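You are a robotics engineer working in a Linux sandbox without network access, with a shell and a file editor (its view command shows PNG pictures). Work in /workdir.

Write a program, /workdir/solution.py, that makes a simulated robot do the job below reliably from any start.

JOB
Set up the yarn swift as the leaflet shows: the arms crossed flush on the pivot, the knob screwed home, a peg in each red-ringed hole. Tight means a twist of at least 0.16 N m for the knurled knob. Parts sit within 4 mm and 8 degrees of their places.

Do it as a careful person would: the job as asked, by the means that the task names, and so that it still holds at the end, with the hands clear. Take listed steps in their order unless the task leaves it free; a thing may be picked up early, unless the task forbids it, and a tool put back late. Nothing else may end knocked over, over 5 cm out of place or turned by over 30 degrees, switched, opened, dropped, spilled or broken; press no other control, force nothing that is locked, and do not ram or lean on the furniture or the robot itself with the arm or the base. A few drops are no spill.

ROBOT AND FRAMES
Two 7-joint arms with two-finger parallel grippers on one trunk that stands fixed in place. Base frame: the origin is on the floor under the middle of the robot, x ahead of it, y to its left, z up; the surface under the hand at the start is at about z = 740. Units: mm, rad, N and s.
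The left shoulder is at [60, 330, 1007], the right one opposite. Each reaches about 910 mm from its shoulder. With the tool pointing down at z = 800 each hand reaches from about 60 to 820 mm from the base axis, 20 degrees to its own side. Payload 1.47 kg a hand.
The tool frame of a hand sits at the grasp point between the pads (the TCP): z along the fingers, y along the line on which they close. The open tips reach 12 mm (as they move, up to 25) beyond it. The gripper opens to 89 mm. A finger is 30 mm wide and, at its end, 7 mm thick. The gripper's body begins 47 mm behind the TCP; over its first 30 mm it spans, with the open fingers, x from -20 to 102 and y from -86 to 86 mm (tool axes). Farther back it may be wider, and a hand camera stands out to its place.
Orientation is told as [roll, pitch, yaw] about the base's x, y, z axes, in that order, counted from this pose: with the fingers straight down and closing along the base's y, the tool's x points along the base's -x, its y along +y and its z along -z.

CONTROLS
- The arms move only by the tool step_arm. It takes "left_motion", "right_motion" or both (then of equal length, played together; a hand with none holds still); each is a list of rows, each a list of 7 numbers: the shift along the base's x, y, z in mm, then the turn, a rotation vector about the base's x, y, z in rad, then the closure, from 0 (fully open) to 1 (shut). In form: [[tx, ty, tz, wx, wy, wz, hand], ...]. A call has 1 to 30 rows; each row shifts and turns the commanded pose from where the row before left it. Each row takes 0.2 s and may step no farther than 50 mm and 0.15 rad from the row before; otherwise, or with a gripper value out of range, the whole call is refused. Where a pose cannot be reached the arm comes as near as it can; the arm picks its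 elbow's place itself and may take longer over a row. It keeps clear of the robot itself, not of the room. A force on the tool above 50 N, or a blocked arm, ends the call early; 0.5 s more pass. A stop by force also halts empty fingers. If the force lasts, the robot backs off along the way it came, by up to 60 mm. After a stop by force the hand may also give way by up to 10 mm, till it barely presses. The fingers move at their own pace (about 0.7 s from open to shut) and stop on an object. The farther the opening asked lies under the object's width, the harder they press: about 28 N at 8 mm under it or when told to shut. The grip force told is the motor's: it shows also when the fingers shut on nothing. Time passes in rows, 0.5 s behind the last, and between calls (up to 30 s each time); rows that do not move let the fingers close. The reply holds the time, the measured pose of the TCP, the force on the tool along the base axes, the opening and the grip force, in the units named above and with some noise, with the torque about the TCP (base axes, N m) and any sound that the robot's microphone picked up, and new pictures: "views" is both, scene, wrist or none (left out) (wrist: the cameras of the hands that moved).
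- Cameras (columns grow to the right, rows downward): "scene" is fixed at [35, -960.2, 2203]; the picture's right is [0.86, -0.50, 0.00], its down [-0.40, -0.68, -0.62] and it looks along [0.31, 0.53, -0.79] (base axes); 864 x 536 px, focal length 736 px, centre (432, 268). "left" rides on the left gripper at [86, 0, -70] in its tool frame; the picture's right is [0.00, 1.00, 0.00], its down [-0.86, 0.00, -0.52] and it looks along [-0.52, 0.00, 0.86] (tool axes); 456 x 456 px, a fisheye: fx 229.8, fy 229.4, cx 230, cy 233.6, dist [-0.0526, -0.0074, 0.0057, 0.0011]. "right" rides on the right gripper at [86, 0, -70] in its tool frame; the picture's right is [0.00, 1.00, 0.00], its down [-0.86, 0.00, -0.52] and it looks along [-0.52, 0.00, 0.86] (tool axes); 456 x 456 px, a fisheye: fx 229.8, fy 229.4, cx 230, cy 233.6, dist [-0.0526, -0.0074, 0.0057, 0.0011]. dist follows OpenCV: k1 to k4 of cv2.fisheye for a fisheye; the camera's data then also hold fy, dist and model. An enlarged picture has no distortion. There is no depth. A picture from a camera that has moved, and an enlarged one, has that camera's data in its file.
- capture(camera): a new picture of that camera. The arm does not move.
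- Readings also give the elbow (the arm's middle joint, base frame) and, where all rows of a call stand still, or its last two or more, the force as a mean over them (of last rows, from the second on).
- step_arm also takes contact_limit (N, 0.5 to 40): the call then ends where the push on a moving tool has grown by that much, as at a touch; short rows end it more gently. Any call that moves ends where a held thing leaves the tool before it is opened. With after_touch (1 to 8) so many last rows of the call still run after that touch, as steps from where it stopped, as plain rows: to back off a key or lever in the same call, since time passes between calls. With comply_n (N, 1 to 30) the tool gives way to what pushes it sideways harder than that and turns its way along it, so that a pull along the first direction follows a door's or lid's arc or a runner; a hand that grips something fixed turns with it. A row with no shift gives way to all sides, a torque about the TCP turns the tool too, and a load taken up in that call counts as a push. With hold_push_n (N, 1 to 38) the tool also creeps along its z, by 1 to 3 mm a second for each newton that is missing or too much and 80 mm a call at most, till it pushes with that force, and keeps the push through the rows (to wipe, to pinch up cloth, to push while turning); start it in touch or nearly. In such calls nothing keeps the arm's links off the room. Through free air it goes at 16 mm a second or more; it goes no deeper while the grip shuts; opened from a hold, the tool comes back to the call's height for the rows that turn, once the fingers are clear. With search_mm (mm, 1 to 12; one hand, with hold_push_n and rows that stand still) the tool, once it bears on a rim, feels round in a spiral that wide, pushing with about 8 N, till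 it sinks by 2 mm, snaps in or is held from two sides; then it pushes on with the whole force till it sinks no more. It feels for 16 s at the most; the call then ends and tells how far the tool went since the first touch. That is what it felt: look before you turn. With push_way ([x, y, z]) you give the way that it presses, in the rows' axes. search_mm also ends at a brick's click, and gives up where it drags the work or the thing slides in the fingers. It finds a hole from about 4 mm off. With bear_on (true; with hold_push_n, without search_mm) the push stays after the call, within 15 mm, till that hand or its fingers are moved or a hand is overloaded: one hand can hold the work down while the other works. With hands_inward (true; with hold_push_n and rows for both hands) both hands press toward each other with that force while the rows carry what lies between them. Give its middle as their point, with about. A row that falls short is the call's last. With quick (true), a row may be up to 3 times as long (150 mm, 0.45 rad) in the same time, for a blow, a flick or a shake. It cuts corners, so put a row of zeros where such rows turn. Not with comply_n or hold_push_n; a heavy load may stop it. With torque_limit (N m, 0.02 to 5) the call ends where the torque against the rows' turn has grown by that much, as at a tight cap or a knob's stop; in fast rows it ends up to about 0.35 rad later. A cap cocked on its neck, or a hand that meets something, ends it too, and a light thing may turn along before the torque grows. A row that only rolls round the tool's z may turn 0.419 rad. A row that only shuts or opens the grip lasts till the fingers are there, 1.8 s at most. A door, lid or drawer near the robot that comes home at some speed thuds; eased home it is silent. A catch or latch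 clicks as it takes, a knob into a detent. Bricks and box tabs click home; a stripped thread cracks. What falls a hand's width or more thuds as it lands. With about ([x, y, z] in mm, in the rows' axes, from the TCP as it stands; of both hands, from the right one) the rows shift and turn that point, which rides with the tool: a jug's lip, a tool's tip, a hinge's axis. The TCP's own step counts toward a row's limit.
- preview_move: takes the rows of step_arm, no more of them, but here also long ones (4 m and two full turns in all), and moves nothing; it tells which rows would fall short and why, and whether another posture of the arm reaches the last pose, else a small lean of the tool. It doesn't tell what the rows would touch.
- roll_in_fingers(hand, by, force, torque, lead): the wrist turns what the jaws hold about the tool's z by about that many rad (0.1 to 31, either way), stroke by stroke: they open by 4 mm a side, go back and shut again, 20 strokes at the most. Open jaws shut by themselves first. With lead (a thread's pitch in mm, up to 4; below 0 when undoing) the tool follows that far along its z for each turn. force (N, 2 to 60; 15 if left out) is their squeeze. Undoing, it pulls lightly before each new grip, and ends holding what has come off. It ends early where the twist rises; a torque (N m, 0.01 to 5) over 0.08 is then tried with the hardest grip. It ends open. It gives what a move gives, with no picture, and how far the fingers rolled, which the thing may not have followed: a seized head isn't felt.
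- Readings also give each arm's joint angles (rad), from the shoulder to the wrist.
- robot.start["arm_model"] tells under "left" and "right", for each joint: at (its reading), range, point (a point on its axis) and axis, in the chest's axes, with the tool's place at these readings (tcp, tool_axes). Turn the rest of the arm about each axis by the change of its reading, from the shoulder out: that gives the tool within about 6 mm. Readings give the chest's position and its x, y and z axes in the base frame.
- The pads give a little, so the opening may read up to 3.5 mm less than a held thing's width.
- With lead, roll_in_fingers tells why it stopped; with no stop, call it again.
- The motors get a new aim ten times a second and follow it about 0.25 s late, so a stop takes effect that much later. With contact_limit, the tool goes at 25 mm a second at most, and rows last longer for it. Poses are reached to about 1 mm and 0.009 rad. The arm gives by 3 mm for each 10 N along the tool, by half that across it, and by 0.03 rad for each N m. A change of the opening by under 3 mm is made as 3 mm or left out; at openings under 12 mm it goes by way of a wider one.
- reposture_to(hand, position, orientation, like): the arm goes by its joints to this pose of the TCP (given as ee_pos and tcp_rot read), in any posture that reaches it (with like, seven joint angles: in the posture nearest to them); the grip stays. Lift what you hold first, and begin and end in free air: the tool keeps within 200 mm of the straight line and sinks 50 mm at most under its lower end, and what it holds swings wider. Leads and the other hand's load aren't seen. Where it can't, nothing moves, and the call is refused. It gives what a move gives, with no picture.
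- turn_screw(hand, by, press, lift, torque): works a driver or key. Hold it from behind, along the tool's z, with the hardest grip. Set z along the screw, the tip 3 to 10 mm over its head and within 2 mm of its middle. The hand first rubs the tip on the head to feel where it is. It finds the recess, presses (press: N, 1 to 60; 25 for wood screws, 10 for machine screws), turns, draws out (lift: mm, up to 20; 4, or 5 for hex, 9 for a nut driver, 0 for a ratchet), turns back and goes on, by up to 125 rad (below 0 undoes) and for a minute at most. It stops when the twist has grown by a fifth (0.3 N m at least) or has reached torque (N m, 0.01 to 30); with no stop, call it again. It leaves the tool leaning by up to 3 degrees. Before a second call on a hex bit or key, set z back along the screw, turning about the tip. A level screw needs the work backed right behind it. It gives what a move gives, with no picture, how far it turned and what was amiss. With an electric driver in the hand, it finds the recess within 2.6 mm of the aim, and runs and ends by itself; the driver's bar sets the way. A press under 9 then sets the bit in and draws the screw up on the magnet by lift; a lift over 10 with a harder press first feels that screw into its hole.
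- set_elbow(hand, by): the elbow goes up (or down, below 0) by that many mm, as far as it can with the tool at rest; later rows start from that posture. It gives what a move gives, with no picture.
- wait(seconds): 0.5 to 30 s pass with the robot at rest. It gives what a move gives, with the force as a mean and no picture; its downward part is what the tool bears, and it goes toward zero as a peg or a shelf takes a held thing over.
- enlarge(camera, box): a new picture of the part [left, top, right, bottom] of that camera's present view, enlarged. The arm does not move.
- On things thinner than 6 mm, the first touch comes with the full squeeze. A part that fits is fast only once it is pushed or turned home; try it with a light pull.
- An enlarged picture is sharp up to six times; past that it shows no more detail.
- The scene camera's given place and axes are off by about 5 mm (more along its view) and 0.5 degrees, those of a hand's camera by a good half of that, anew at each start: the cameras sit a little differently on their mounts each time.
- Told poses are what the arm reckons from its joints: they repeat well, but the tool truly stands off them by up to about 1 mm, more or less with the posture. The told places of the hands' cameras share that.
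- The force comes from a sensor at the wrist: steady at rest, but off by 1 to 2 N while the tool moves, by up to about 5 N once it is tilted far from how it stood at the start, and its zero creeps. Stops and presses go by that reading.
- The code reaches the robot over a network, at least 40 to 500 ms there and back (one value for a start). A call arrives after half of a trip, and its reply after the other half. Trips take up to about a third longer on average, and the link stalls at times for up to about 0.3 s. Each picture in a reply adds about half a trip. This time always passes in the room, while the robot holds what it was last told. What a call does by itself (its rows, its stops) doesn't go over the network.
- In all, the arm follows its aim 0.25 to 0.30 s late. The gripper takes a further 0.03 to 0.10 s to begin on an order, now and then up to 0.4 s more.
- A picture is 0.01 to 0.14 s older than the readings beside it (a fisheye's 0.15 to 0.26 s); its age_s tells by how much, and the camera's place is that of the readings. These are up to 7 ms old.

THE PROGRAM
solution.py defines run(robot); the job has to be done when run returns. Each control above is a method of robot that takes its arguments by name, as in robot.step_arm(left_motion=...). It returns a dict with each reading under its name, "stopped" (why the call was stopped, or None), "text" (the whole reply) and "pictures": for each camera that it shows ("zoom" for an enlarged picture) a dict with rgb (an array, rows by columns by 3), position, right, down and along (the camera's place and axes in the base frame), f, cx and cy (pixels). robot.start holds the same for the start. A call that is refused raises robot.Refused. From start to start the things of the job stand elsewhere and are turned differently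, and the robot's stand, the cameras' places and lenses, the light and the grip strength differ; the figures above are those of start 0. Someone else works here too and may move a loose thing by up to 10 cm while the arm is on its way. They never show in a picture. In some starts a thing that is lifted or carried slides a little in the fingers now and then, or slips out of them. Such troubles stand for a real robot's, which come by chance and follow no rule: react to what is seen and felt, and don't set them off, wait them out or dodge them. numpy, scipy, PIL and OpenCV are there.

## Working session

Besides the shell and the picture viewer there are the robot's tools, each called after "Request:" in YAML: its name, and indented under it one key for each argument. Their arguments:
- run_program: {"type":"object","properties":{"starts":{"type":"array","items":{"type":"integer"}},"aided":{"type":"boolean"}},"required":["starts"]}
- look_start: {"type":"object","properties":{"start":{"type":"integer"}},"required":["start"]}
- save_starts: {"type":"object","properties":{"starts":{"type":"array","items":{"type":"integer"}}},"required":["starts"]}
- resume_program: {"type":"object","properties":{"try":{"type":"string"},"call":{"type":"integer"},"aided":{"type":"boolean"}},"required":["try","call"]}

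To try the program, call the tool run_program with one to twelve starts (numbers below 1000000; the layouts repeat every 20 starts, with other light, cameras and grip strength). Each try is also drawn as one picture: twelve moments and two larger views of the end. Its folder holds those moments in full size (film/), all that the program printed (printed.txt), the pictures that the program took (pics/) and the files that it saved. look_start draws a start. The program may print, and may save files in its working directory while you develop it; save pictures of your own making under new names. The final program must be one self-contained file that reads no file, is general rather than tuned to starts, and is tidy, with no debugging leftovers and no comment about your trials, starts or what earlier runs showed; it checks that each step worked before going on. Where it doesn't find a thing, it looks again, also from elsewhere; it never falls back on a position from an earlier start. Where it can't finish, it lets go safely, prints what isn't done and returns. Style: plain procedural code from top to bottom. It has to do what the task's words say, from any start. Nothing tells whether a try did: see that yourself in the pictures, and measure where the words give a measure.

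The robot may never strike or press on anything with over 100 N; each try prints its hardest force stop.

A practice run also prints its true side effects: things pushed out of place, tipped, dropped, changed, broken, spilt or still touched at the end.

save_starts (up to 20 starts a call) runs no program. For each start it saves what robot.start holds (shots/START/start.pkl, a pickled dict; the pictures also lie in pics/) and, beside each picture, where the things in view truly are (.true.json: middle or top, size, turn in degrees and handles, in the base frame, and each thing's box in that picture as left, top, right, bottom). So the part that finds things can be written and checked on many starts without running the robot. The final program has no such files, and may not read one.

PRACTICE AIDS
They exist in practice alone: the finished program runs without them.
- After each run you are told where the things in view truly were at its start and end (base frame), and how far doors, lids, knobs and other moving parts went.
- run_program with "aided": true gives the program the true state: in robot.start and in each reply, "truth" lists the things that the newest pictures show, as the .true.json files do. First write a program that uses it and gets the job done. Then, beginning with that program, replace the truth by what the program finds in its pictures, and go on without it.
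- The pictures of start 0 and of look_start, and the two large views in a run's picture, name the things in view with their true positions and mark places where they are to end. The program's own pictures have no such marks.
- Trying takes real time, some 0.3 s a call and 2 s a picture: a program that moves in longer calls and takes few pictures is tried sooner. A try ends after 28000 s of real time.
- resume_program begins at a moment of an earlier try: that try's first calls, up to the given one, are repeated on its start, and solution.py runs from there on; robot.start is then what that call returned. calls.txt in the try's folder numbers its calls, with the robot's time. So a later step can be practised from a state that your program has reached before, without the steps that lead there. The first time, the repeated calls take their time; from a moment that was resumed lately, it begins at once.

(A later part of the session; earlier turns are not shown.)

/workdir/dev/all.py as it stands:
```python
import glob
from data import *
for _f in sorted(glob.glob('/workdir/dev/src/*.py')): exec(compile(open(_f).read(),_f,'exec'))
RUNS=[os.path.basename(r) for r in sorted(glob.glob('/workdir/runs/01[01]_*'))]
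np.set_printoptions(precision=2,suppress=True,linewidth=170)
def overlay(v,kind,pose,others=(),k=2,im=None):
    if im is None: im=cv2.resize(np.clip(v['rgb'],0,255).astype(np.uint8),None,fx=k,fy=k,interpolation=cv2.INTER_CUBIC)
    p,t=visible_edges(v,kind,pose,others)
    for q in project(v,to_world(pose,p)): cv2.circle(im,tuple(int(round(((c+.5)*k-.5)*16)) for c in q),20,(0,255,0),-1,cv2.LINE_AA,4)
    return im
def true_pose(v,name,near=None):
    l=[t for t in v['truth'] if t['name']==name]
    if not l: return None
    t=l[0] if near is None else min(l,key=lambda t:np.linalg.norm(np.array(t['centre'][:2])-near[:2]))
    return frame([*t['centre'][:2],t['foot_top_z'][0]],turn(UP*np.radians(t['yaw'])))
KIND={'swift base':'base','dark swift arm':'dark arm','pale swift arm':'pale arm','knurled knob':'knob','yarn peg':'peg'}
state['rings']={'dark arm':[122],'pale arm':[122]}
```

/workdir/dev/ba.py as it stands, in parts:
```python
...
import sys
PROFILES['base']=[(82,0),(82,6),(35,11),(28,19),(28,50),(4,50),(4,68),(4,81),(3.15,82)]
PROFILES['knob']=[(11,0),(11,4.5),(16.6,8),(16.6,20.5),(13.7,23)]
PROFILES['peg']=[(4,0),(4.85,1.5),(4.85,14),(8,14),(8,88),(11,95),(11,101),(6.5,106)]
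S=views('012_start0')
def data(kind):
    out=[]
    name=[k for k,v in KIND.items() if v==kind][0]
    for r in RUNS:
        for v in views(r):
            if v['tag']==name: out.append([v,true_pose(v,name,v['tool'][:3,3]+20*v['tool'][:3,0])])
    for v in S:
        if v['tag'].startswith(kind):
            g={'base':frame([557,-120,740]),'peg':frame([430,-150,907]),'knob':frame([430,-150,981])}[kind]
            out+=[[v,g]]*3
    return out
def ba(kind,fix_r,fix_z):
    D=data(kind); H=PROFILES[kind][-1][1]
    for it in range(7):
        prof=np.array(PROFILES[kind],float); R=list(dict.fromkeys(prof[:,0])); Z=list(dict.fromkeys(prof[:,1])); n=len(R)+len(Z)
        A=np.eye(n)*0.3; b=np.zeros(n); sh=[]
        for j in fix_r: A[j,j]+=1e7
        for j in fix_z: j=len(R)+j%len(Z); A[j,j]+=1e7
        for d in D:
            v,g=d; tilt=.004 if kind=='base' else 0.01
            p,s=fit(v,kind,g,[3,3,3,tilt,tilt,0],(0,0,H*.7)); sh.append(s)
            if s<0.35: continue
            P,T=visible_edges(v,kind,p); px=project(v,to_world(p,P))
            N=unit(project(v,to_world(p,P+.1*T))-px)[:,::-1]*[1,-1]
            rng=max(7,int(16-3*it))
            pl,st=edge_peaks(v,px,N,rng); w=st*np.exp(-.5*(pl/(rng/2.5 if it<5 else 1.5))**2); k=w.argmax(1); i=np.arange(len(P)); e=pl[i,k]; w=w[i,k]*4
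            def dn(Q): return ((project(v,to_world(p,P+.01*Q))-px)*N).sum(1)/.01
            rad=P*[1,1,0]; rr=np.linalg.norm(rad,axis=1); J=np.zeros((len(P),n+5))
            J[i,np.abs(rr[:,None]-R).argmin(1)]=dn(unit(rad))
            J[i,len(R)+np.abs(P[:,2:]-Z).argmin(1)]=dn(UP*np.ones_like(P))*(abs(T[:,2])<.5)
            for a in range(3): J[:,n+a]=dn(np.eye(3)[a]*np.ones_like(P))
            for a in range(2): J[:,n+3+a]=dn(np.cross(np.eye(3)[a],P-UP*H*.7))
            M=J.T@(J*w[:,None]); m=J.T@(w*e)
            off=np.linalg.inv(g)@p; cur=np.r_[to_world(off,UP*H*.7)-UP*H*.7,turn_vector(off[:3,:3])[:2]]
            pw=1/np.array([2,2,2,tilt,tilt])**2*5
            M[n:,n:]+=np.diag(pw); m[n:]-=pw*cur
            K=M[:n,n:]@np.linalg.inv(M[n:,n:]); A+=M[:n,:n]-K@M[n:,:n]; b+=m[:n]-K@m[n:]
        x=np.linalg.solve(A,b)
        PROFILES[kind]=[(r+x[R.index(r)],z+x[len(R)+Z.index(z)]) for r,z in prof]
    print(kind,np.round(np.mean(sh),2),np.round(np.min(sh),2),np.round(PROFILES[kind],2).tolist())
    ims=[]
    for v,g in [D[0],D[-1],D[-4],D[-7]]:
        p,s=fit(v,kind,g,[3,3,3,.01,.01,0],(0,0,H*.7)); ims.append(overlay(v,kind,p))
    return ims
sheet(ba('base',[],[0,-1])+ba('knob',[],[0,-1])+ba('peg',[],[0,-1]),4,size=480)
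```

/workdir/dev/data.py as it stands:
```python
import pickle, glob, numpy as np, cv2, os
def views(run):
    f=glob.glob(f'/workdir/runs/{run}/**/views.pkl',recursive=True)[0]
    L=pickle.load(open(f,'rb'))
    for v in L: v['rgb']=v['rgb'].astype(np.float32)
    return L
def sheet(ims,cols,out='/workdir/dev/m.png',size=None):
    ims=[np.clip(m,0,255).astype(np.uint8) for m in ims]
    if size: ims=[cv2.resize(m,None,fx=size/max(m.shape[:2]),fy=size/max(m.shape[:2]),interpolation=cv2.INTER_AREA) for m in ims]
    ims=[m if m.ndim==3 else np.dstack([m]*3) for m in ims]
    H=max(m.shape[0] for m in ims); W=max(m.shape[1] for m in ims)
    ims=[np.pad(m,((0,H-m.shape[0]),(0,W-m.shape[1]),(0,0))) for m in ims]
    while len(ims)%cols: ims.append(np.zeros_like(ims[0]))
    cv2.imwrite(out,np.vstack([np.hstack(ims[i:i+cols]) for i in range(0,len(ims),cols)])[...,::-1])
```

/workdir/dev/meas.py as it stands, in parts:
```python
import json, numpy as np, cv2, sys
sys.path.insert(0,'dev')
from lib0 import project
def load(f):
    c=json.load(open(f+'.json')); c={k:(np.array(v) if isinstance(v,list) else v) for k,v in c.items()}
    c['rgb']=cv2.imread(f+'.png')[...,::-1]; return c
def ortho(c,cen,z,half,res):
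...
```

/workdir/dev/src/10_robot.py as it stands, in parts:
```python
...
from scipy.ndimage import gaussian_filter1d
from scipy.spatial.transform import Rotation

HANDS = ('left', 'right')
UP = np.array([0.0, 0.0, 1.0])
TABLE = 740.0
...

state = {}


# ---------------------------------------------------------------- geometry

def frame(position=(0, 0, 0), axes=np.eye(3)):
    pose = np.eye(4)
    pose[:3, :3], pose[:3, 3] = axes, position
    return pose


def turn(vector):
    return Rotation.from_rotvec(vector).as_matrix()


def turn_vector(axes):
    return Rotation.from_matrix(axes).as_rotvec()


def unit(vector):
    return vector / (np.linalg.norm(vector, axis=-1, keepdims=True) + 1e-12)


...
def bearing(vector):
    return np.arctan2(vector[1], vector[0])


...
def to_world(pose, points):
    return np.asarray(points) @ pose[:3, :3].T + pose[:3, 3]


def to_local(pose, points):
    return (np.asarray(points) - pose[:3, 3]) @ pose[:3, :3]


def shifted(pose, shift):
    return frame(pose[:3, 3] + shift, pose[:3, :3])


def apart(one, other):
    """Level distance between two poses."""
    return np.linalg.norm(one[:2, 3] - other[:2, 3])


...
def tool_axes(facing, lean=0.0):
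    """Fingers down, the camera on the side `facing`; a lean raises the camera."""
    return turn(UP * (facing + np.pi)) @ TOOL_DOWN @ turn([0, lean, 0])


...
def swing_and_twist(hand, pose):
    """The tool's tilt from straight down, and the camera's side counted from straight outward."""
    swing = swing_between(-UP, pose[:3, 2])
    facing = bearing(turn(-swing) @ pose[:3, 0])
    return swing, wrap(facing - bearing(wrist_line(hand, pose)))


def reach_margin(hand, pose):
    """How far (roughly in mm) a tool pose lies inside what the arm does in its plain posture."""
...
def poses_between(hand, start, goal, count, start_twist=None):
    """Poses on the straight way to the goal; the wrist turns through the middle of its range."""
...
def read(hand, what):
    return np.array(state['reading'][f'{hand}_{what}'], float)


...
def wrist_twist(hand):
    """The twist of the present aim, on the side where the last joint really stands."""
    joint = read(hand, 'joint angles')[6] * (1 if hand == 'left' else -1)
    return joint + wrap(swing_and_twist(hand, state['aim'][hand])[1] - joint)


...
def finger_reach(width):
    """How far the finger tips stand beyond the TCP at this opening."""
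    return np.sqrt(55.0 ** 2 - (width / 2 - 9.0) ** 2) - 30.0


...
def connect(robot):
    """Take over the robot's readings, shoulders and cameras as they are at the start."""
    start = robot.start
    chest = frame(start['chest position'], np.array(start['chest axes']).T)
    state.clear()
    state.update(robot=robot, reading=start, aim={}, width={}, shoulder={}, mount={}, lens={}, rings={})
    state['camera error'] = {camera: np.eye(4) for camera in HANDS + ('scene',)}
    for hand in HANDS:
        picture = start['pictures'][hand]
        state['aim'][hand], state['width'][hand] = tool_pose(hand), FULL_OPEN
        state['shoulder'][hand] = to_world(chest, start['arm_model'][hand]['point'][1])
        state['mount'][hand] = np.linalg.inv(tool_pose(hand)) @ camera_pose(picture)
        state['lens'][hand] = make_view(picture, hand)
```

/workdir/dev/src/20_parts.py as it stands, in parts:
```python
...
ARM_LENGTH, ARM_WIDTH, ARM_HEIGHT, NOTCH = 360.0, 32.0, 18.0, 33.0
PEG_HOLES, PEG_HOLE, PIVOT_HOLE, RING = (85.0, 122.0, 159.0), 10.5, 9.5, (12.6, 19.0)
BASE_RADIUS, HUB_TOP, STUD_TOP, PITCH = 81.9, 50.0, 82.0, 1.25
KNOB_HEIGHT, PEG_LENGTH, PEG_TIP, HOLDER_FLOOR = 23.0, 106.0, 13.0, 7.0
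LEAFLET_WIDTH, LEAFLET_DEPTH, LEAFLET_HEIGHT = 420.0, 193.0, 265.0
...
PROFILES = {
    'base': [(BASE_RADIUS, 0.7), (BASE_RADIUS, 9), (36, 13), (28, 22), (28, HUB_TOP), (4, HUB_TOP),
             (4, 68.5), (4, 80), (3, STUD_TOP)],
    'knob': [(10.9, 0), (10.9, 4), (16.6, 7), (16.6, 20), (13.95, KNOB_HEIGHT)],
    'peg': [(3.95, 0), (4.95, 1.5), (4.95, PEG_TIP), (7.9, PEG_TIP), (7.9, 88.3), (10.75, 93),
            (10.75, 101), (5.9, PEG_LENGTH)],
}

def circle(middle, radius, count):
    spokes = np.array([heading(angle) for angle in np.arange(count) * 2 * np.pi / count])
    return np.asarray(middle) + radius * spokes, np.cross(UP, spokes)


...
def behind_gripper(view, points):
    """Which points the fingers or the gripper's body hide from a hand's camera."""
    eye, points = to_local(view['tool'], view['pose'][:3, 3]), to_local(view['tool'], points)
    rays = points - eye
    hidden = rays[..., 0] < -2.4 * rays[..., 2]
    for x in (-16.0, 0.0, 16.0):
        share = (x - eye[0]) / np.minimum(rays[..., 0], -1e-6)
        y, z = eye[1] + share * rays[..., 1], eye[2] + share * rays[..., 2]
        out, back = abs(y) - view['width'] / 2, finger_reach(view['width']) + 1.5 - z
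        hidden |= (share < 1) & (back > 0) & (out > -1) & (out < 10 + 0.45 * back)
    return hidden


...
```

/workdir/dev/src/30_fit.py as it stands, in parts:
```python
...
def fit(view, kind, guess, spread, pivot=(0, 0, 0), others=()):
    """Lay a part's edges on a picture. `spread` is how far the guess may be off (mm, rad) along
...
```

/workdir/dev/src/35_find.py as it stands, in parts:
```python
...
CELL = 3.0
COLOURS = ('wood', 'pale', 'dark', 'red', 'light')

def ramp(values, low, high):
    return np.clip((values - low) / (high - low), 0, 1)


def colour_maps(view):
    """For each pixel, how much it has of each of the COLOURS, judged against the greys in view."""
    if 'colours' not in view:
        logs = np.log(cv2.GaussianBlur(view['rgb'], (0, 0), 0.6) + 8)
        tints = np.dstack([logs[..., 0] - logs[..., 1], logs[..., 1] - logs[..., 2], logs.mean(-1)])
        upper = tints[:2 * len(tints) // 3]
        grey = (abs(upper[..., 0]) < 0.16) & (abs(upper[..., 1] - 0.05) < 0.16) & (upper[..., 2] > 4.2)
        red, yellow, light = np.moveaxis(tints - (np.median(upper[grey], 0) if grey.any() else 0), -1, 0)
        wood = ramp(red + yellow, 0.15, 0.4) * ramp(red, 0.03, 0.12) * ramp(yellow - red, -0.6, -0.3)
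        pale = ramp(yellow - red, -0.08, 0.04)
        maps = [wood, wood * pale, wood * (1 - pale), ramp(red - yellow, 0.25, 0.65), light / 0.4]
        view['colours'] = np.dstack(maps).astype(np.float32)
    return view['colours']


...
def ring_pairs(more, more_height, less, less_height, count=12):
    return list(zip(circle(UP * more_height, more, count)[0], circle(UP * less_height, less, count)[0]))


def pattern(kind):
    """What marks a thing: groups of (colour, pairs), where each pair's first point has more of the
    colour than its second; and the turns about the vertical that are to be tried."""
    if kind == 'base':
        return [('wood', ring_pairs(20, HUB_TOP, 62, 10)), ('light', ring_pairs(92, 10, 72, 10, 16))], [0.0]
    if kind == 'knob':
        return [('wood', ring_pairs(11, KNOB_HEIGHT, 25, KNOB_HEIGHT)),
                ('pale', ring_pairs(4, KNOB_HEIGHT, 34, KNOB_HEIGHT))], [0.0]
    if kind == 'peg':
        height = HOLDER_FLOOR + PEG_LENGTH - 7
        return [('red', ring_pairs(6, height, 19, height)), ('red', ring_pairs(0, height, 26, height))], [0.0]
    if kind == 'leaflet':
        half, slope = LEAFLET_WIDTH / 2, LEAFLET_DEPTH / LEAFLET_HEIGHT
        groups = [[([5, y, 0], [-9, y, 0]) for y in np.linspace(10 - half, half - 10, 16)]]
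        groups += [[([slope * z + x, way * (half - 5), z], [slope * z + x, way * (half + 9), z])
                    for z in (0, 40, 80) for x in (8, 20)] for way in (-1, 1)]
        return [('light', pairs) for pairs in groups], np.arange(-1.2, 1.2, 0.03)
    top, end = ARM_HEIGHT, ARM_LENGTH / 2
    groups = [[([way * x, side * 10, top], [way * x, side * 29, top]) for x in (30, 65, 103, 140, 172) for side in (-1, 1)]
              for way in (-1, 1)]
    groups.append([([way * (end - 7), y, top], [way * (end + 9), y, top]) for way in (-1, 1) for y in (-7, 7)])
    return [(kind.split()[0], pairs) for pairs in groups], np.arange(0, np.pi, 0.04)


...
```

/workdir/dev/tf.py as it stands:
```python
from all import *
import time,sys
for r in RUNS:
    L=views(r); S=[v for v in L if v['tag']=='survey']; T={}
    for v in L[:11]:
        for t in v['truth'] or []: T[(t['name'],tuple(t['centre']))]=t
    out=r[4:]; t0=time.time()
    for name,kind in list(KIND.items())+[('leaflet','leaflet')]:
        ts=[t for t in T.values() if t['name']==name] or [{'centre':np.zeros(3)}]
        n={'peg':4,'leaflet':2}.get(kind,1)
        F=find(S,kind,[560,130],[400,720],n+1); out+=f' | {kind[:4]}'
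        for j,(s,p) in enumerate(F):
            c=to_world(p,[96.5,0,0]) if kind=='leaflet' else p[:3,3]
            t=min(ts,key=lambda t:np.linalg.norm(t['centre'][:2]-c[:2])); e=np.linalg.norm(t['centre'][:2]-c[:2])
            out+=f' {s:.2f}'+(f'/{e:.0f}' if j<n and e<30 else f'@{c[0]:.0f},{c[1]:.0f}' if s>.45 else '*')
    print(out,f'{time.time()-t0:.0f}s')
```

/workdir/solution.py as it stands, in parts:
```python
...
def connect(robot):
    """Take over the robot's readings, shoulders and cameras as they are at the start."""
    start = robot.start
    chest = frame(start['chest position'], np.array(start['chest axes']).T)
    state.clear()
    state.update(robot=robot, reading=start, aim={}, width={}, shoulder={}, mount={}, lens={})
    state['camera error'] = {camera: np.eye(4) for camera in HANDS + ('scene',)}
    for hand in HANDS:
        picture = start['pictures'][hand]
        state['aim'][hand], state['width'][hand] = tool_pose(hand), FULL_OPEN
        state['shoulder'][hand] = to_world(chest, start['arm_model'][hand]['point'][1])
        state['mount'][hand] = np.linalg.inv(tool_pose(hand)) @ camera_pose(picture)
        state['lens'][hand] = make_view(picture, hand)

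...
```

View /workdir/dev/m.png

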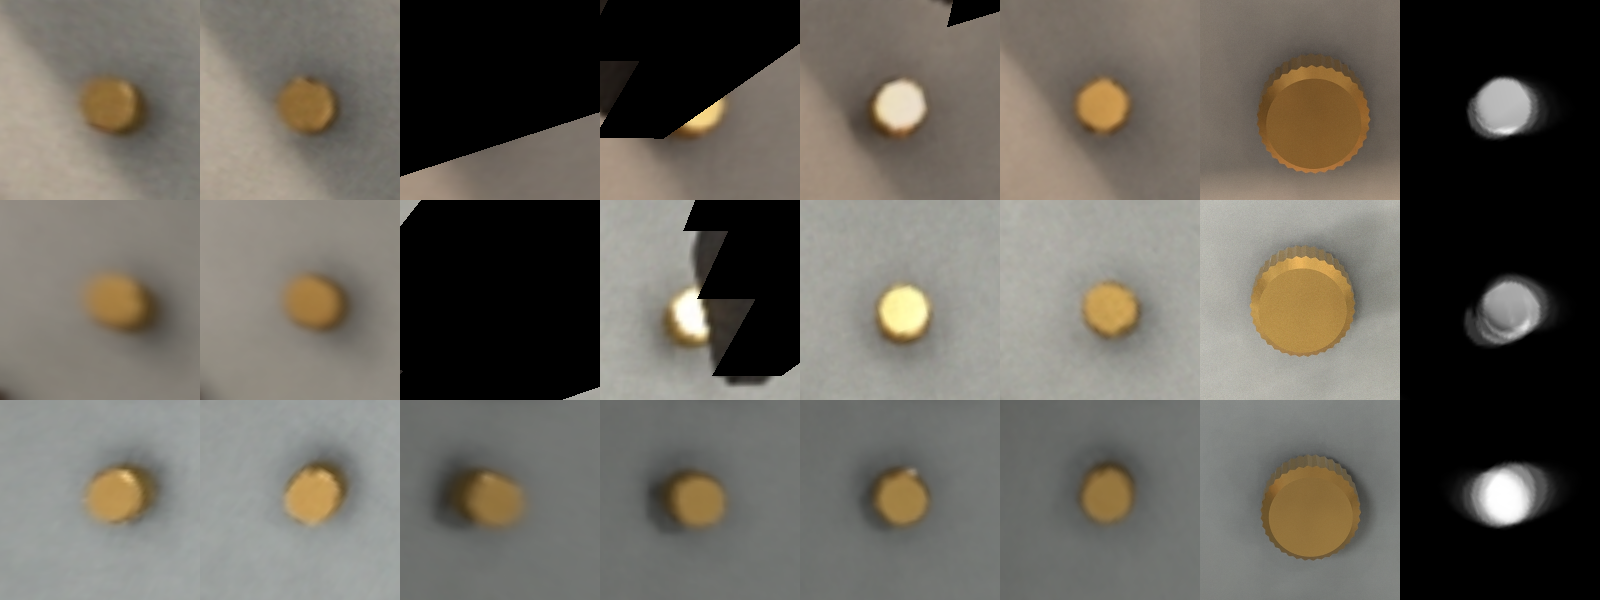

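```bash
cd /workdir/dev; python - <<'E'
s=open('src/35_find.py').read()
s=s.replace("COLOURS = ('wood', 'pale', 'dark', 'red', 'light')","COLOURS = ('wood', 'pale', 'dark', 'red', 'brass', 'light', 'white')")
s=s.replace('''        maps = [wood, wood * pale, wood * (1 - pale), ramp(red - yellow, 0.25, 0.65), light / 0.4]
''','''        glare = ramp(cv2.morphologyEx(light, cv2.MORPH_TOPHAT, np.ones((61, 61))), 0.35, 0.6) * (light > 0.3)
        maps = [wood, wood * pale, wood * (1 - pale), ramp(red - yellow, 0.25, 0.65),
                np.maximum(wood * pale, glare), light / 0.4, np.maximum(light, -0.05) / 0.3 * (1 - wood)]
''')
s=s.replace('''        return [('wood', ring_pairs(11, KNOB_HEIGHT, 25, KNOB_HEIGHT)),
                ('pale', ring_pairs(4, KNOB_HEIGHT, 34, KNOB_HEIGHT))], [0.0]
''','''        pairs = ring_pairs(10, KNOB_HEIGHT, 27, KNOB_HEIGHT, 16)
        return [('brass', pairs[first:first + 2]) for first in range(0, 16, 2)], [0.0]
''')
s=s.replace("return [('light', pairs) for pairs in groups], np.arange(-1.2","return [('white', pairs) for pairs in groups[:1] + groups], np.arange(-1.2")
open('src/35_find.py','w').write(s)
s=open('src/20_parts.py').read()
s=s.replace("for x in (-16.0, 0.0, 16.0):","for x in np.linspace(-16, 16, 5):").replace("out < 10 + 0.45 * back","out < 13 + 0.5 * back")
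open('src/20_parts.py','w').write(s)
s=open('tf.py').read()
s=s.replace("    out=r[4:]","""    import json
    for f in glob.glob(f'../shots/{r[9:]}/pics/*.true.json'):
        J=json.load(open(f)); J=J if isinstance(J,list) else J.get('things',J)
        for t in J:
            if t['name']=='leaflet': T[(t['name'],tuple(t['centre']))]=t
    out=r[4:]""").replace("list(KIND.items())+","list(KIND.items())[3:4]+")
open('tf.py','w').write(s)
E
python tf.py
```

```text
start12 | knob 0.99/4 0.79@281,841 | leaf 0.76/6 0.34* 0.32* 3s
start5 | knob 0.99/5 0.83@647,559 | leaf 0.72@894,82 0.71@846,748 0.33* 3s
start0 | knob 0.96/4 0.81@488,349 | leaf 0.95@834,589 0.73@842,-146 0.37* 3s
start1 | knob 0.96/4 0.81@743,460 | leaf 0.85@966,-20 0.76@942,643 0.37* 3s
start2 | knob 0.94/2 0.83@443,511 | leaf 0.95@782,694 0.81/4 0.34* 3s
start3 | knob 0.97/1 0.87@443,451 | leaf 0.78@792,694 0.68/8 0.36* 3s
start4 | knob 0.95/1 0.77@446,358 | leaf 0.90@788,595 0.87@821,-80 0.35* 3s
start6 | knob 0.91/6 0.82@590,499 | leaf 0.81@986,55 0.73@942,739 0.38* 3s
start7 | knob 0.95/8 0.78@539,352 | leaf 0.78@894,589 0.71@896,-77 0.40* 3s
start8 | knob 0.90/4 0.83@593,460 | leaf 0.88@782,643 0.87/6 0.38* 3s
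start9 | knob 0.96/6 0.81@590,457 | leaf 0.95@782,640 0.85@821,-86 0.37* 3s
```

```bash
cd /workdir/dev; python - <<'E'
s=open('src/35_find.py').read()
s=s.replace('''        return [('brass', pairs[first:first + 2]) for first in range(0, 16, 2)], [0.0]
''','''        groups = [('brass', pairs[first:first + 2]) for first in range(0, 16, 2)]
        return groups + [('pale', ring_pairs(14, KNOB_HEIGHT, 30, KNOB_HEIGHT))], [0.0]
''')
open('src/35_find.py','w').write(s)
s=open('src/10_robot.py').read()
s=s.replace("from scipy.spatial","from scipy.optimize import least_squares\nfrom scipy.spatial")
open('src/10_robot.py','w').write(s)
E
cat >> src/30_fit.py <<'E'


def camera_error(views, places, height):
    """How a camera really sits, from its views of one point at a known height; and the worst miss left."""
    rays = [to_local(view['pose'], place) for view, place in zip(views, places)]

    def misses(values):
        error = frame(values[:3], turn(values[3:6]))
        found = np.array([to_world(view['told'] @ error, ray) for view, ray in zip(views, rays)])
        return np.r_[(found - [*values[6:], height]).ravel(), 0.1 * values[:3], 70 * values[3:6]]

    best = least_squares(misses, [0, 0, 0, 0, 0, 0, *places[0][:2]], x_scale='jac')
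    return frame(best.x[:3], turn(best.x[3:6])), abs(best.fun[:-6]).max()
E
python tf.py | cut -c1-60; cat > t.py <<'E'
from all import *
for r in RUNS:
    L=views(r); B=[v for v in L if v['tag']=='swift base']; h=B[0]['camera']
    P=[fit(v,'base',true_pose(v,'swift base'),[3,3,3,.004,.004,0],(0,0,50)) for v in B]
    E,m=camera_error(B,[to_world(p,UP*50) for p,s in P],790)
    out=f'{r[4:]} {h} n{len(B)} E {E[:3,3]} {np.degrees(turn_vector(E[:3,:3]))} miss {m:.2f}'
    print(out); out='      '
    for v in L:
        if v['camera']==h and v['tag'] in KIND:
            v['pose']=v['told']@E; k=KIND[v['tag']]; g=true_pose(v,v['tag'],v['tool'][:3,3]+20*v['tool'][:3,0]); pv=UP*{'base':50,'peg':100,'knob':23}.get(k,18)
            p,s=fit(v,k,g,[3,3,3,.004,.004,.02*(' ' in k)],pv); out+=f' {k[:4]}{np.round(to_world(p,pv)-to_world(g,pv),1)}'+(f'!{s:.2f}' if s<.7 else '')
    print(out.replace('  ',' '))
E
python t.py
```

```text
start12 | knob 0.99/1 0.72@329,451 | leaf 0.76/6 0.34* 0.32*
start5 | knob 0.96/5 0.71@749,394 | leaf 0.72@894,82 0.71@84
start0 | knob 0.94/4 0.68@464,229 | leaf 0.95@834,589 0.73@8
start1 | knob 0.95/4 0.69@854,316 | leaf 0.85@966,-20 0.76@9
start2 | knob 0.93/2 0.72@344,133 | leaf 0.95@782,694 0.81/4
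start3 | knob 0.97/1 0.70@323,370 | leaf 0.78@792,694 0.68/8
start4 | knob 0.94/1 0.63@515,802 | leaf 0.90@788,595 0.87@8
start6 | knob 0.90/6 0.71@893,367 | leaf 0.81@986,55 0.73@94
start7 | knob 0.94/8 0.62@569,781 | leaf 0.78@894,589 0.71@8
start8 | knob 0.89/4 0.70@365,268 | leaf 0.88@782,643 0.87/6
start9 | knob 0.91/6 0.66@791,295 | leaf 0.95@782,640 0.85@8
start12 left n4 E [0.6  0.16 2.32] [ 0.09 -0.03  0.05] miss 0.17
    pale[ 0.4 1.3 -0.2] pale[ 0.3 1.2 -0.3] dark[ 0.6 1.1 -0. ] dark[ 0.6 0.8 -0.5] base[ 0.6 1. -0.1] base[0.7 0.9 0. ] base[0.8 0.9 0.2] base[ 0.8 1.1 -0. ] knob[0.4 0.8 0.8] peg[0.4 1.9 2.6]
start5 left n4 E [ 0.13 -0.88  4.48] [ 0.05  0.07 -0.03] miss 0.30
    pale[ 1.6 1.3 -0.6] pale[ 0.8 0.6 -0.5] dark[ 1.6 1.7 -0.3] dark[ 0.5 1.3 -0. ] base[ 1.2 1.4 -0.3] base[1.2 1.4 0.3] base[ 1.1 1.4 -0. ] base[1.1 1.2 0.1]
start0 right n4 E [ 0.65 -0.12 -2.95] [-0.08 -0.12  0.14] miss 0.24
    base[ 0.6 1.3 -0.1] base[ 0.5 1. -0.2] base[0.8 1.1 0.1] base[0.4 1.4 0.2] knob[1.4 1.4 0.8] peg[2.2 2.7 2.6]
start1 right n4 E [-0.43 -0.82  0.47] [-0.03  0.   -0.03] miss 0.11
    base[-1. -1.2 0.1] base[-0.8 -1.1 -0. ] base[-0.9 -1. -0.1] base[-0.9 -1.1 0.1] knob[-0.9 -0.5 1.2] peg[-0.8 1.  2.4]
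start2 right n4 E [-0.93  0.2   4.27] [ 0.19  0.13 -0.06] miss 0.29
    base[-1.2 -0.5 -0.1] base[-1. -0.6 0.1] base[-1.2 -0.6 0.3] base[-0.9 -0.9 -0.2] knob[-0.4 0.5 1.2] peg[-0.7 0.7 2.1]
start3 left n4 E [-0.84  2.87  2.87] [ 0.05 -0.08  0.07] miss 0.49
    pale[ 0.3 -0.4 -0.1] pale[ 0.4 -0.7 -0.2] dark[ 0.3 -0.8 -0.2] dark[ 0.2 -1.1 -0.1] base[ 0.7 -1.4 -0.1] base[ 0.6 -1.6 -0.3] base[ 0.8 -1.7 0.5] base[ 0.8 -1.5 -0. ]
start4 right n4 E [0.35 0.97 2.83] [ 0.03 -0.02 -0.01] miss 0.25
    base[ 0.6 -1. -0.1] base[ 0.9 -0.8 0.3] base[ 0.8 -0.6 -0.1] base[ 0.6 -0.7 0. ] knob[ 0.8 -0.9 0.9] peg[1.6 0.2 2.4]
start6 left n4 E [-0.88 -2.    1.24] [ 0.07  0.02 -0.01] miss 0.16
    pale[ 1.9 0.7 -0.6] pale[ 1.3 0.4 -0.5] dark[ 1.9 -0.2 -0.4] dark[ 1.3 -0.3 -0.5] base[1.3 0.2 0.1] base[ 1.3 0.1 -0.1] base[1.3 0.1 0.1] base[ 1.2 0. -0.1]
start7 right n4 E [-2.8  -0.67 -1.99] [ 0.11 -0.04  0.02] miss 0.20
    base[-0.2 0.8 -0.2] base[-0.1 0.8 -0.1] base[-0.  0.8 0.2] base[0.1 0.8 0. ] knob[0.4 1.1 1.4] peg[0.6 1.6 2.3]
start8 right n4 E [-1.29  1.08 -4.1 ] [-0.07  0.02  0.03] miss 0.37
    base[-0.2 0.9 -0. ] base[-0.1 0.6 0.3] base[-0.  0.7 -0.4] base[-0.1 0.6 0. ] knob[-0.5 1.5 0.7] peg[-1.1 2.1 2.2]
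start9 right n4 E [-0.63  3.29 -2.89] [-0.16  0.1  -0.11] miss 0.23
    base[ 0.6 -1.1 -0.1] base[ 0.9 -0.9 -0.2] base[ 0.7 -0.9 0. ] base[ 1. -1.1 0.2] knob[ 0.4 -0.4 1.3] peg[1.2 0.2 2.2]
```

```bash
cd /workdir/dev; cat > ba3.py <<'E'
src=open('ba.py').read()
src=src[:src.index("PROFILES['base']=")]+src[src.index("S=views("):src.index("sheet(ba(")]
src=src.replace("def data(kind):","def data0(kind):").replace("pw=1/np.array([2,2,2,tilt,tilt])**2*5","pw=1/np.array([2,2,zs,tilt,tilt])**2*5").replace("v,g=d; tilt=.004 if kind=='base' else 0.01","v,g,zs=d; tilt=.004 if zs<1 else .01").replace("fit(v,kind,g,[3,3,3,tilt,tilt,0]","fit(v,kind,g,[3,3,zs*1.5,tilt,tilt,0]").replace("for v,g in [D[0]","for v,g,_ in [D[0]")
exec(src)
def cal(L):
    B=[v for v in L if v['tag']=='swift base']
    P=[fit(v,'base',true_pose(v,'swift base'),[3,3,3,.004,.004,0],(0,0,50)) for v in B]
    return B[0]['camera'],camera_error(B,[to_world(p,UP*50) for p,s in P],790)[0]
def data(kind):
    out=[]; name=[k for k,v in KIND.items() if v==kind][0]
    for r in RUNS:
        L=views(r); h,E=cal(L)
        for v in L:
            if v['tag']==name and v['camera']==h:
                v['pose']=v['told']@E; out.append([v,true_pose(v,name,v['tool'][:3,3]+20*v['tool'][:3,0]),.05])
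        if r=='011_start0': E0=E
    for v in S:
        if v['tag'].startswith(kind):
            g={'peg':frame([430,-150,907]),'knob':frame([430,-150,981])}[kind]
            if 'own' in v['tag']: v['pose']=v['told']@E0
            out+=[[v,g,2]]*3
    return out
ims=ba('knob',[],[0,-1])+ba('peg',[0],[0,1,2,-1])
for k in ('knob','peg'):
    for v,g,zs in data(k)[:-6]:
        pv=UP*PROFILES[k][-1][1]; p,s=fit(v,k,g,[3,3,3,.01,.01,0],pv); print(k,v['tag'],to_world(p,pv)-to_world(g,pv),np.degrees(p[:2,2]),round(s,2))
E
python ba3.py
```

```text
knob 0.79 0.77 [[10.74, -0.0], [10.74, 4.01], [16.7, 6.98], [16.7, 20.0], [14.02, 23.0]]
peg 0.8 0.66 [[3.95, -0.0], [4.95, 1.5], [4.95, 13.0], [7.97, 13.0], [7.97, 88.08], [10.98, 92.95], [10.98, 100.91], [5.99, 106.0]]
knob knurled knob [ 0.48  0.45 -0.19] [0.03 0.01] 0.81
knob knurled knob [ 1.4   1.04 -0.19] [ 0.06 -0.09] 0.82
knob knurled knob [-0.91 -0.87  0.3 ] [ 0.34 -0.02] 0.84
knob knurled knob [-0.38  0.14  0.24] [-0.03 -0.09] 0.83
knob knurled knob [ 0.81 -1.29 -0.05] [0.03 0.03] 0.79
knob knurled knob [0.42 0.68 0.39] [-0.36  0.03] 0.82
knob knurled knob [-0.42  1.18 -0.22] [ 0.01 -0.35] 0.81
knob knurled knob [ 0.53 -0.72  0.3 ] [ 0.2  -0.01] 0.77
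knob knob own [-0.13  0.91 -1.14] [-0.14  0.24] 0.79
knob knob own [-0.13  0.91 -1.14] [-0.14  0.24] 0.79
knob knob own [-0.13  0.91 -1.14] [-0.14  0.24] 0.79
peg yarn peg [-0.11  0.91  0.53] [ 0.11 -0.05] 0.88
peg yarn peg [1.74 1.69 0.36] [-0.15 -0.01] 0.87
peg yarn peg [-0.87 -0.11  0.29] [0.08 0.01] 0.89
peg yarn peg [-0.59 -0.32  0.01] [-0.06  0.06] 0.88
peg yarn peg [ 1.09 -0.74  0.28] [-0.    0.05] 0.87
peg yarn peg [0.34 0.6  0.24] [-0.11  0.15] 0.87
peg yarn peg [-1.33  0.92 -0.08] [ 0.24 -0.35] 0.87
peg yarn peg [ 1.03 -0.84 -0.03] [0.09 0.01] 0.89
peg peg own [0.46 1.04 0.03] [-0.36  0.12] 0.82
peg peg own [0.46 1.04 0.03] [-0.36  0.12] 0.82
peg peg own [0.46 1.04 0.03] [-0.36  0.12] 0.82
```

```bash
cd /workdir/dev
python - <<'E'
s=open('src/20_parts.py').read()
s=s.replace("[(10.9, 0), (10.9, 4), (16.6, 7), (16.6, 20), (13.95, KNOB_HEIGHT)]","[(10.8, 0), (10.8, 4), (16.7, 7), (16.7, 20), (14, KNOB_HEIGHT)]")
s=s.replace("""[(3.95, 0), (4.95, 1.5), (4.95, PEG_TIP), (7.9, PEG_TIP), (7.9, 88.3), (10.75, 93),
            (10.75, 101), (5.9, PEG_LENGTH)]""","[(4, 0), (5, 1.5), (5, PEG_TIP), (8, PEG_TIP), (8, 88), (11, 93), (11, 101), (6, PEG_LENGTH)]")
s=s.replace("BASE_RADIUS, HUB_TOP, STUD_TOP, PITCH = 81.9, 50.0, 82.0, 1.25","BASE_RADIUS, HUB_TOP, THREAD_FOOT, THREAD_START, STUD_TOP, PITCH = 81.9, 50.0, 68.5, 76.0, 82.0, 1.25").replace("(4, 68.5)","(4, THREAD_FOOT)")
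s=s.replace('''def circle(''','''ARMS = ('dark arm', 'pale arm')

# Where the fingers take a part, how wide it is there, and how far they open for it.
GRIP_POINT = {'knob': (0, 0, 13.5), 'peg': (0, 0, 97), **dict.fromkeys(ARMS, (-42, 0, 9))}
GRIP_WIDTH = {'knob': 34.0, 'peg': 22.0, **dict.fromkeys(ARMS, ARM_WIDTH)}
OPENING = {'knob': 52.0, 'peg': 40.0, **dict.fromkeys(ARMS, 48.0)}


def circle(''',1).replace("}\n\n\nARMS","}\nARMS")
open('src/20_parts.py','w').write(s)
s=open('src/10_robot.py').read()
s=s.replace('''def apart(''','''def spun(pose, angle):
    """The pose turned about its own z."""
    return pose @ frame(axes=turn(UP * angle))


def circled(pose, middle, angle):
    """The pose turned about the vertical through a point."""
    return frame(middle + turn(UP * angle) @ (pose[:3, 3] - middle), turn(UP * angle) @ pose[:3, :3])


def at_height(pose, height):
    return frame([*pose[:2, 3], height], pose[:3, :3])


def apart(''',1)
s=s.replace('''state = {}
''','''state = {}


class Trouble(Exception):
    """A step did not work out."""
''',1)
s=s.replace("mount={}, lens={}, rings={})","mount={}, lens={})")
open('src/10_robot.py','w').write(s)
E
cat > src/40_plan.py <<'E'


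# ---------------------------------------------------------------- room to move

# Rough solids of each kind of thing: (round or square, height of the middle, half sizes).
SOLIDS = {
    'base': [(True, 6, (82, 82, 6)), (True, 25, (32, 32, 25)), (True, 66, (4, 4, 16))],
    'knob': [(True, 11.5, (17, 17, 11.5))],
    'peg': [(True, 53, (11, 11, 53))],
    'holder': [(True, 3, (38, 38, 10))],
    'leaflet': [(False, 164, (60, 225, 180))],
    **dict.fromkeys(ARMS, [(False, 9, (180, 16, 9))]),
}
LEANS = {'knob': (0, 0.2, 0.4, 0.6, -0.3, -0.6, -0.8), 'peg': (0, 0.2, 0.4, 0.6, -0.3, -0.6, -0.8),
         **dict.fromkeys(ARMS, (0, 0.2, 0.4, 0.6, -0.3))}
HOVER = 55.0


def mounted_things():
    return [(kind, state['swift'] @ seat) for kind, seat in state['mounted']]


def things_about(without=None):
    """Everything known to stand on the table, as (kind, pose)."""
    loose = [(part['kind'], part['pose']) for part in state['loose'] if part is not without]
    return mounted_things() + loose + state['scenery']


def solids_of(things):
    solids = []
    for kind, pose in things:
        if kind == 'leaflet':
            pose = pose @ frame(axes=turn([0, np.arctan2(LEAFLET_DEPTH, LEAFLET_HEIGHT), 0])) @ frame([45, 0, 0])
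        solids += [(is_round, pose @ frame(UP * middle), np.array(half, float)) for is_round, middle, half in SOLIDS[kind]]
    return solids


def gripper_balls(width):
    """Balls (x, y, z, radius) that cover the hand, the finger tips first."""
    tip, side = finger_reach(width), width / 2
    fingers = [(8, side + 5, tip - 8, 8), (-8, side + 5, tip - 8, 8), (0, side + 9, tip - 30, 16),
               (0, side + 16, -32, 20), (0, side + 20, -62, 22), (0, 25, -100, 42), (82, 12, -70, 26)]
    return np.array([(x, way * y, z, radius) for x, y, z, radius in fingers for way in (-1, 1)]
                    + [(50, 0, -80, 30), (0, 0, -155, 52), (0, 0, -225, 62)], float)


def part_balls(kind):
    if kind in ARMS:
        return np.array([(x, y, 9, 11) for x in np.linspace(-172, 172, 21) for y in (-7, 7)], float)
    if kind == 'peg':
        return np.array([(0, 0, z, 11) for z in np.linspace(9, 97, 7)], float)
    return np.array([(0, 0, 13, 18)], float)


def room(poses, balls, solids):
    """The least gap between the solids and the balls, over all these poses of the balls' frame."""
    middles = np.array([to_world(pose, balls[:, :3]) for pose in poses])
    gap = 100.0
    for is_round, pose, half in solids:
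        local = abs(to_local(pose, middles))
        if is_round:
            local[..., 0], local[..., 1] = np.hypot(local[..., 0], local[..., 1]), 0
        gap = min(gap, (np.linalg.norm(np.maximum(local - half, 0), axis=-1) - balls[:, 3]).min())
    return gap


def lowest(kind, pose):
    """The height of a part's lowest point."""
    if kind in ARMS:
        corners = [(x, y, z) for x in (-180, 180) for y in (-16, 16) for z in (0, ARM_HEIGHT)]
        return to_world(pose, corners)[:, 2].min()
    return min(pose[2, 3] + height * pose[2, 2] - radius * np.hypot(*pose[2, :2]) for radius, height in PROFILES[kind])


def pose_cost(hand, pose, width, solids, floor, rise=HOVER):
    """How awkward it is to come down on a tool pose from above; infinite where it can't be done."""
    margin = min(reach_margin(hand, pose), reach_margin(hand, shifted(pose, UP * rise)))
    balls = gripper_balls(width)
    if margin < 0 or (to_world(pose, balls[4:, :3])[:, 2] - balls[4:, 3]).min() < floor + 2:
        return np.inf
    solids = [solid for solid in solids if solid[1][2, 3] + abs(solid[1][2, :3]) @ solid[2] > floor + 1]
    gap = room([shifted(pose, UP * lift) for lift in np.linspace(0, rise, 4)], balls, solids)
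    if gap < 1.5:
        return np.inf
    return 15 / (margin + 10) + 6 / (gap + 2) + 0.1 * abs(swing_and_twist(hand, pose)[1])


def spins(kind, pose):
    """The poses in which a part looks just the same."""
    if kind in ARMS:
        return [pose, spun(pose, np.pi)]
    if pose[2, 2] < 0.9:
        pose = spun(pose, bearing(-pose[2, :3]))
        return [pose, spun(pose, np.pi)]
    return [spun(pose, angle) for angle in np.arange(24) * np.pi / 12]


def grasp_pose(kind, pose, lean):
    """The tool pose that takes a part with this lean, the finger tips clear of what it rests on."""
    tip = finger_reach(GRIP_WIDTH[kind])
    axes = pose[:3, :3] @ tool_axes(0, lean)
    tool = frame(to_world(pose, GRIP_POINT[kind]) - (tip - 12) * axes[:, 2], axes)
    corners = to_world(tool, [(x, y, tip - 3) for x in (-12, 12) for y in (-20, 20)])
    tool[2, 3] += max(0.0, lowest(kind, pose) + 5.5 - corners[:, 2].min())
    x, _, z = to_local(tool, to_world(pose, GRIP_POINT[kind]))
    return tool if abs(x) < 10 and z < tip - 2.5 and axes[2, 2] < -0.5 else None


def best_way(part, seat, things):
    """The handiest way to bring a part to its seat, as (cost, hand, grasp pose, pose at the seat)."""
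    kind, solids = part['kind'], solids_of(things)
    best = (np.inf, None, None, None)
    for lean in LEANS[kind]:
        for hand in HANDS:
            extra = 2 * abs(lean) + 0.3 * (hand != state['busy'])
            takes = [(pose, grasp_pose(kind, pose, lean)) for pose in spins(kind, part['pose']) if extra < best[0]]
            takes = [(pose_cost(hand, grasp, OPENING[kind], solids, lowest(kind, pose)), pose, grasp)
                     for pose, grasp in takes if grasp is not None]
            cost, pose, grasp = min(takes, key=lambda take: take[0], default=best[:3])
            if takes and extra + cost < best[0]:
                more, put = best_put(hand, kind, np.linalg.inv(grasp) @ pose, seat, solids)
                if extra + cost + more < best[0]:
                    best = (extra + cost + more, hand, grasp, put)
    return best


def best_put(hand, kind, hold, seat, solids):
    """The handiest tool pose that sets a held part in its seat, and its cost."""
    options = []
    for pose in spins(kind, seat):
        tool = pose @ np.linalg.inv(hold)
        cost = pose_cost(hand, tool, OPENING[kind], solids, seat[2, 3])
        if kind == 'peg':
            cost += 0.3 * abs(unit(tool[:2, 0]) @ unit(seat[:2, 3] - state['swift'][:2, 3]))
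        options.append((cost, tool))
    return min(options, key=lambda option: option[0])


def plan_route(hand, goal):
    """Way points to a tool pose: up only as far as need be, across, and down."""
    start, solids, held = state['aim'][hand], solids_of(things_about()), state['held'].get(hand)
    balls = gripper_balls(state['width'][hand])
    if held:
        own = part_balls(held['kind'])
        balls = np.vstack([balls, np.c_[to_world(held['hold'], own[:, :3]), own[:, 3]]])
    floor = min(start[2, 3], goal[2, 3]) if held or apart(start, goal) < 130 else TABLE + 190
    inward = unit((state['shoulder'][hand] - (start[:3, 3] + goal[:3, 3]) / 2) * [1, 1, 0])
    choices = sorted((lift + 0.4 * abs(detour), lift, detour) for lift in (0, 15, 35, 60, 100, 150, 210)
                     for detour in (0, 90, 180, -90))
    best = (-np.inf, None)
    for _, lift, detour in choices:
        low, high = (at_height(pose, max(pose[2, 3], floor + lift)) for pose in (start, goal))
        middle = shifted(poses_between(hand, low, high, 2, wrist_twist(hand))[0], detour * inward)
        way = [low] + poses_between(hand, low, middle, 10, wrist_twist(hand)) + poses_between(hand, middle, high, 10)
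        ends = min(8.0, room([start, goal], balls, solids) - 0.5)
        margin = min(room(way, balls, solids) - ends, min(reach_margin(hand, pose) for pose in way[1:]) + 8)
        if margin > best[0]:
            best = (margin, [low] + [middle] * (detour != 0) + [high, goal])
        if margin >= 0:
            break
    if best[0] < -6:
        raise Trouble('no clear way for the hand')
    return best[1]


def cross_angle():
    """The turn of the cross that leaves the most room for all the steps."""
    swift, best = state['swift'], (np.inf, 0.0)
    loose = {kind: [part for part in state['loose'] if part['kind'] == kind] for kind in GRIP_POINT}
    around = [(kind, pose) for kind, pose in things_about() if kind not in ('base',) + ARMS]
    for angle in np.arange(0, np.pi, np.pi / 24):
        crossed = frame(swift[:3, 3], turn(UP * angle))
        arms = [(kind, crossed @ SEATS[kind]) for kind in ARMS]
        gap = room([pose for _, pose in arms], part_balls(ARMS[0]), solids_of(around))
        cost = 30 / (max(gap, 0) + 0.3)
        for kind in ARMS + ('knob',):
            for part in loose[kind][:1]:
                things = things_about(part) + arms * (kind == 'knob')
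                cost += min(best_way(part, crossed @ SEATS[kind], things)[0], 20) if cost < best[0] else 0
        best = min(best, (cost, angle))
    return best[1]
E
python - <<'E'
s=open('/workdir/dev/src/20_parts.py').read()
s=s.replace('''

def circle(''','''
# Where the parts go, in the frame of the swift: the base's, turned with the dark arm.
SEATS = {'dark arm': frame(UP * HUB_TOP), 'pale arm': spun(frame(UP * HUB_TOP), np.pi / 2),
         'knob': frame(UP * THREAD_START)}


def circle(''',1)
open('/workdir/dev/src/20_parts.py','w').write(s)
E
ls ../shots/0 ../shots/0/pics; python - <<'E'
import json,glob
for s in range(20):
    T={}
    for f in glob.glob(f'/workdir/shots/{s}/pics/*.true.json'):
        J=json.load(open(f)); J=J if isinstance(J,list) else J['things']
        for t in J: T[(t['name'],tuple(t['centre']))]=t
    print(s,[sum(k[0]==n for k in T) for n in ('swift base','dark swift arm','pale swift arm','knurled knob','yarn peg','peg holder','leaflet','basket base')],end=' ')
E
```

```text
../shots/0:
pics
start.pkl

../shots/0/pics:
000_left.json
000_left.png
000_left.true.json
000_right.json
000_right.png
000_right.true.json
000_scene.json
000_scene.png
000_scene.true.json
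0 [1, 1, 1, 1, 4, 1, 0, 0] 1 [1, 1, 1, 1, 4, 1, 0, 0] 2 [1, 1, 1, 1, 4, 1, 1, 0] 3 [1, 1, 1, 1, 4, 1, 1, 0] 4 [1, 1, 1, 1, 4, 1, 0, 0] 5 [1, 1, 1, 1, 4, 1, 0, 0] 6 [1, 1, 1, 1, 4, 0, 0, 0] 7 [1, 1, 1, 1, 4, 1, 0, 0] 8 [1, 1, 1, 1, 4, 1, 1, 0] 9 [1, 1, 1, 1, 4, 1, 0, 0] 10 [1, 1, 1, 1, 4, 0, 0, 0] 11 [1, 1, 1, 1, 4, 1, 0, 0] 12 [1, 1, 1, 1, 4, 1, 0, 0] 13 [1, 1, 1, 1, 4, 1, 0, 0] 14 [1, 1, 1, 1, 4, 1, 0, 0] 15 [1, 1, 1, 1, 4, 1, 0, 0] 16 [1, 1, 1, 1, 4, 1, 0, 0] 17 [1, 1, 1, 1, 4, 1, 1, 0] 18 [1, 1, 1, 1, 4, 1, 0, 0] 19 [1, 1, 1, 1, 4, 1, 0, 0] 
```

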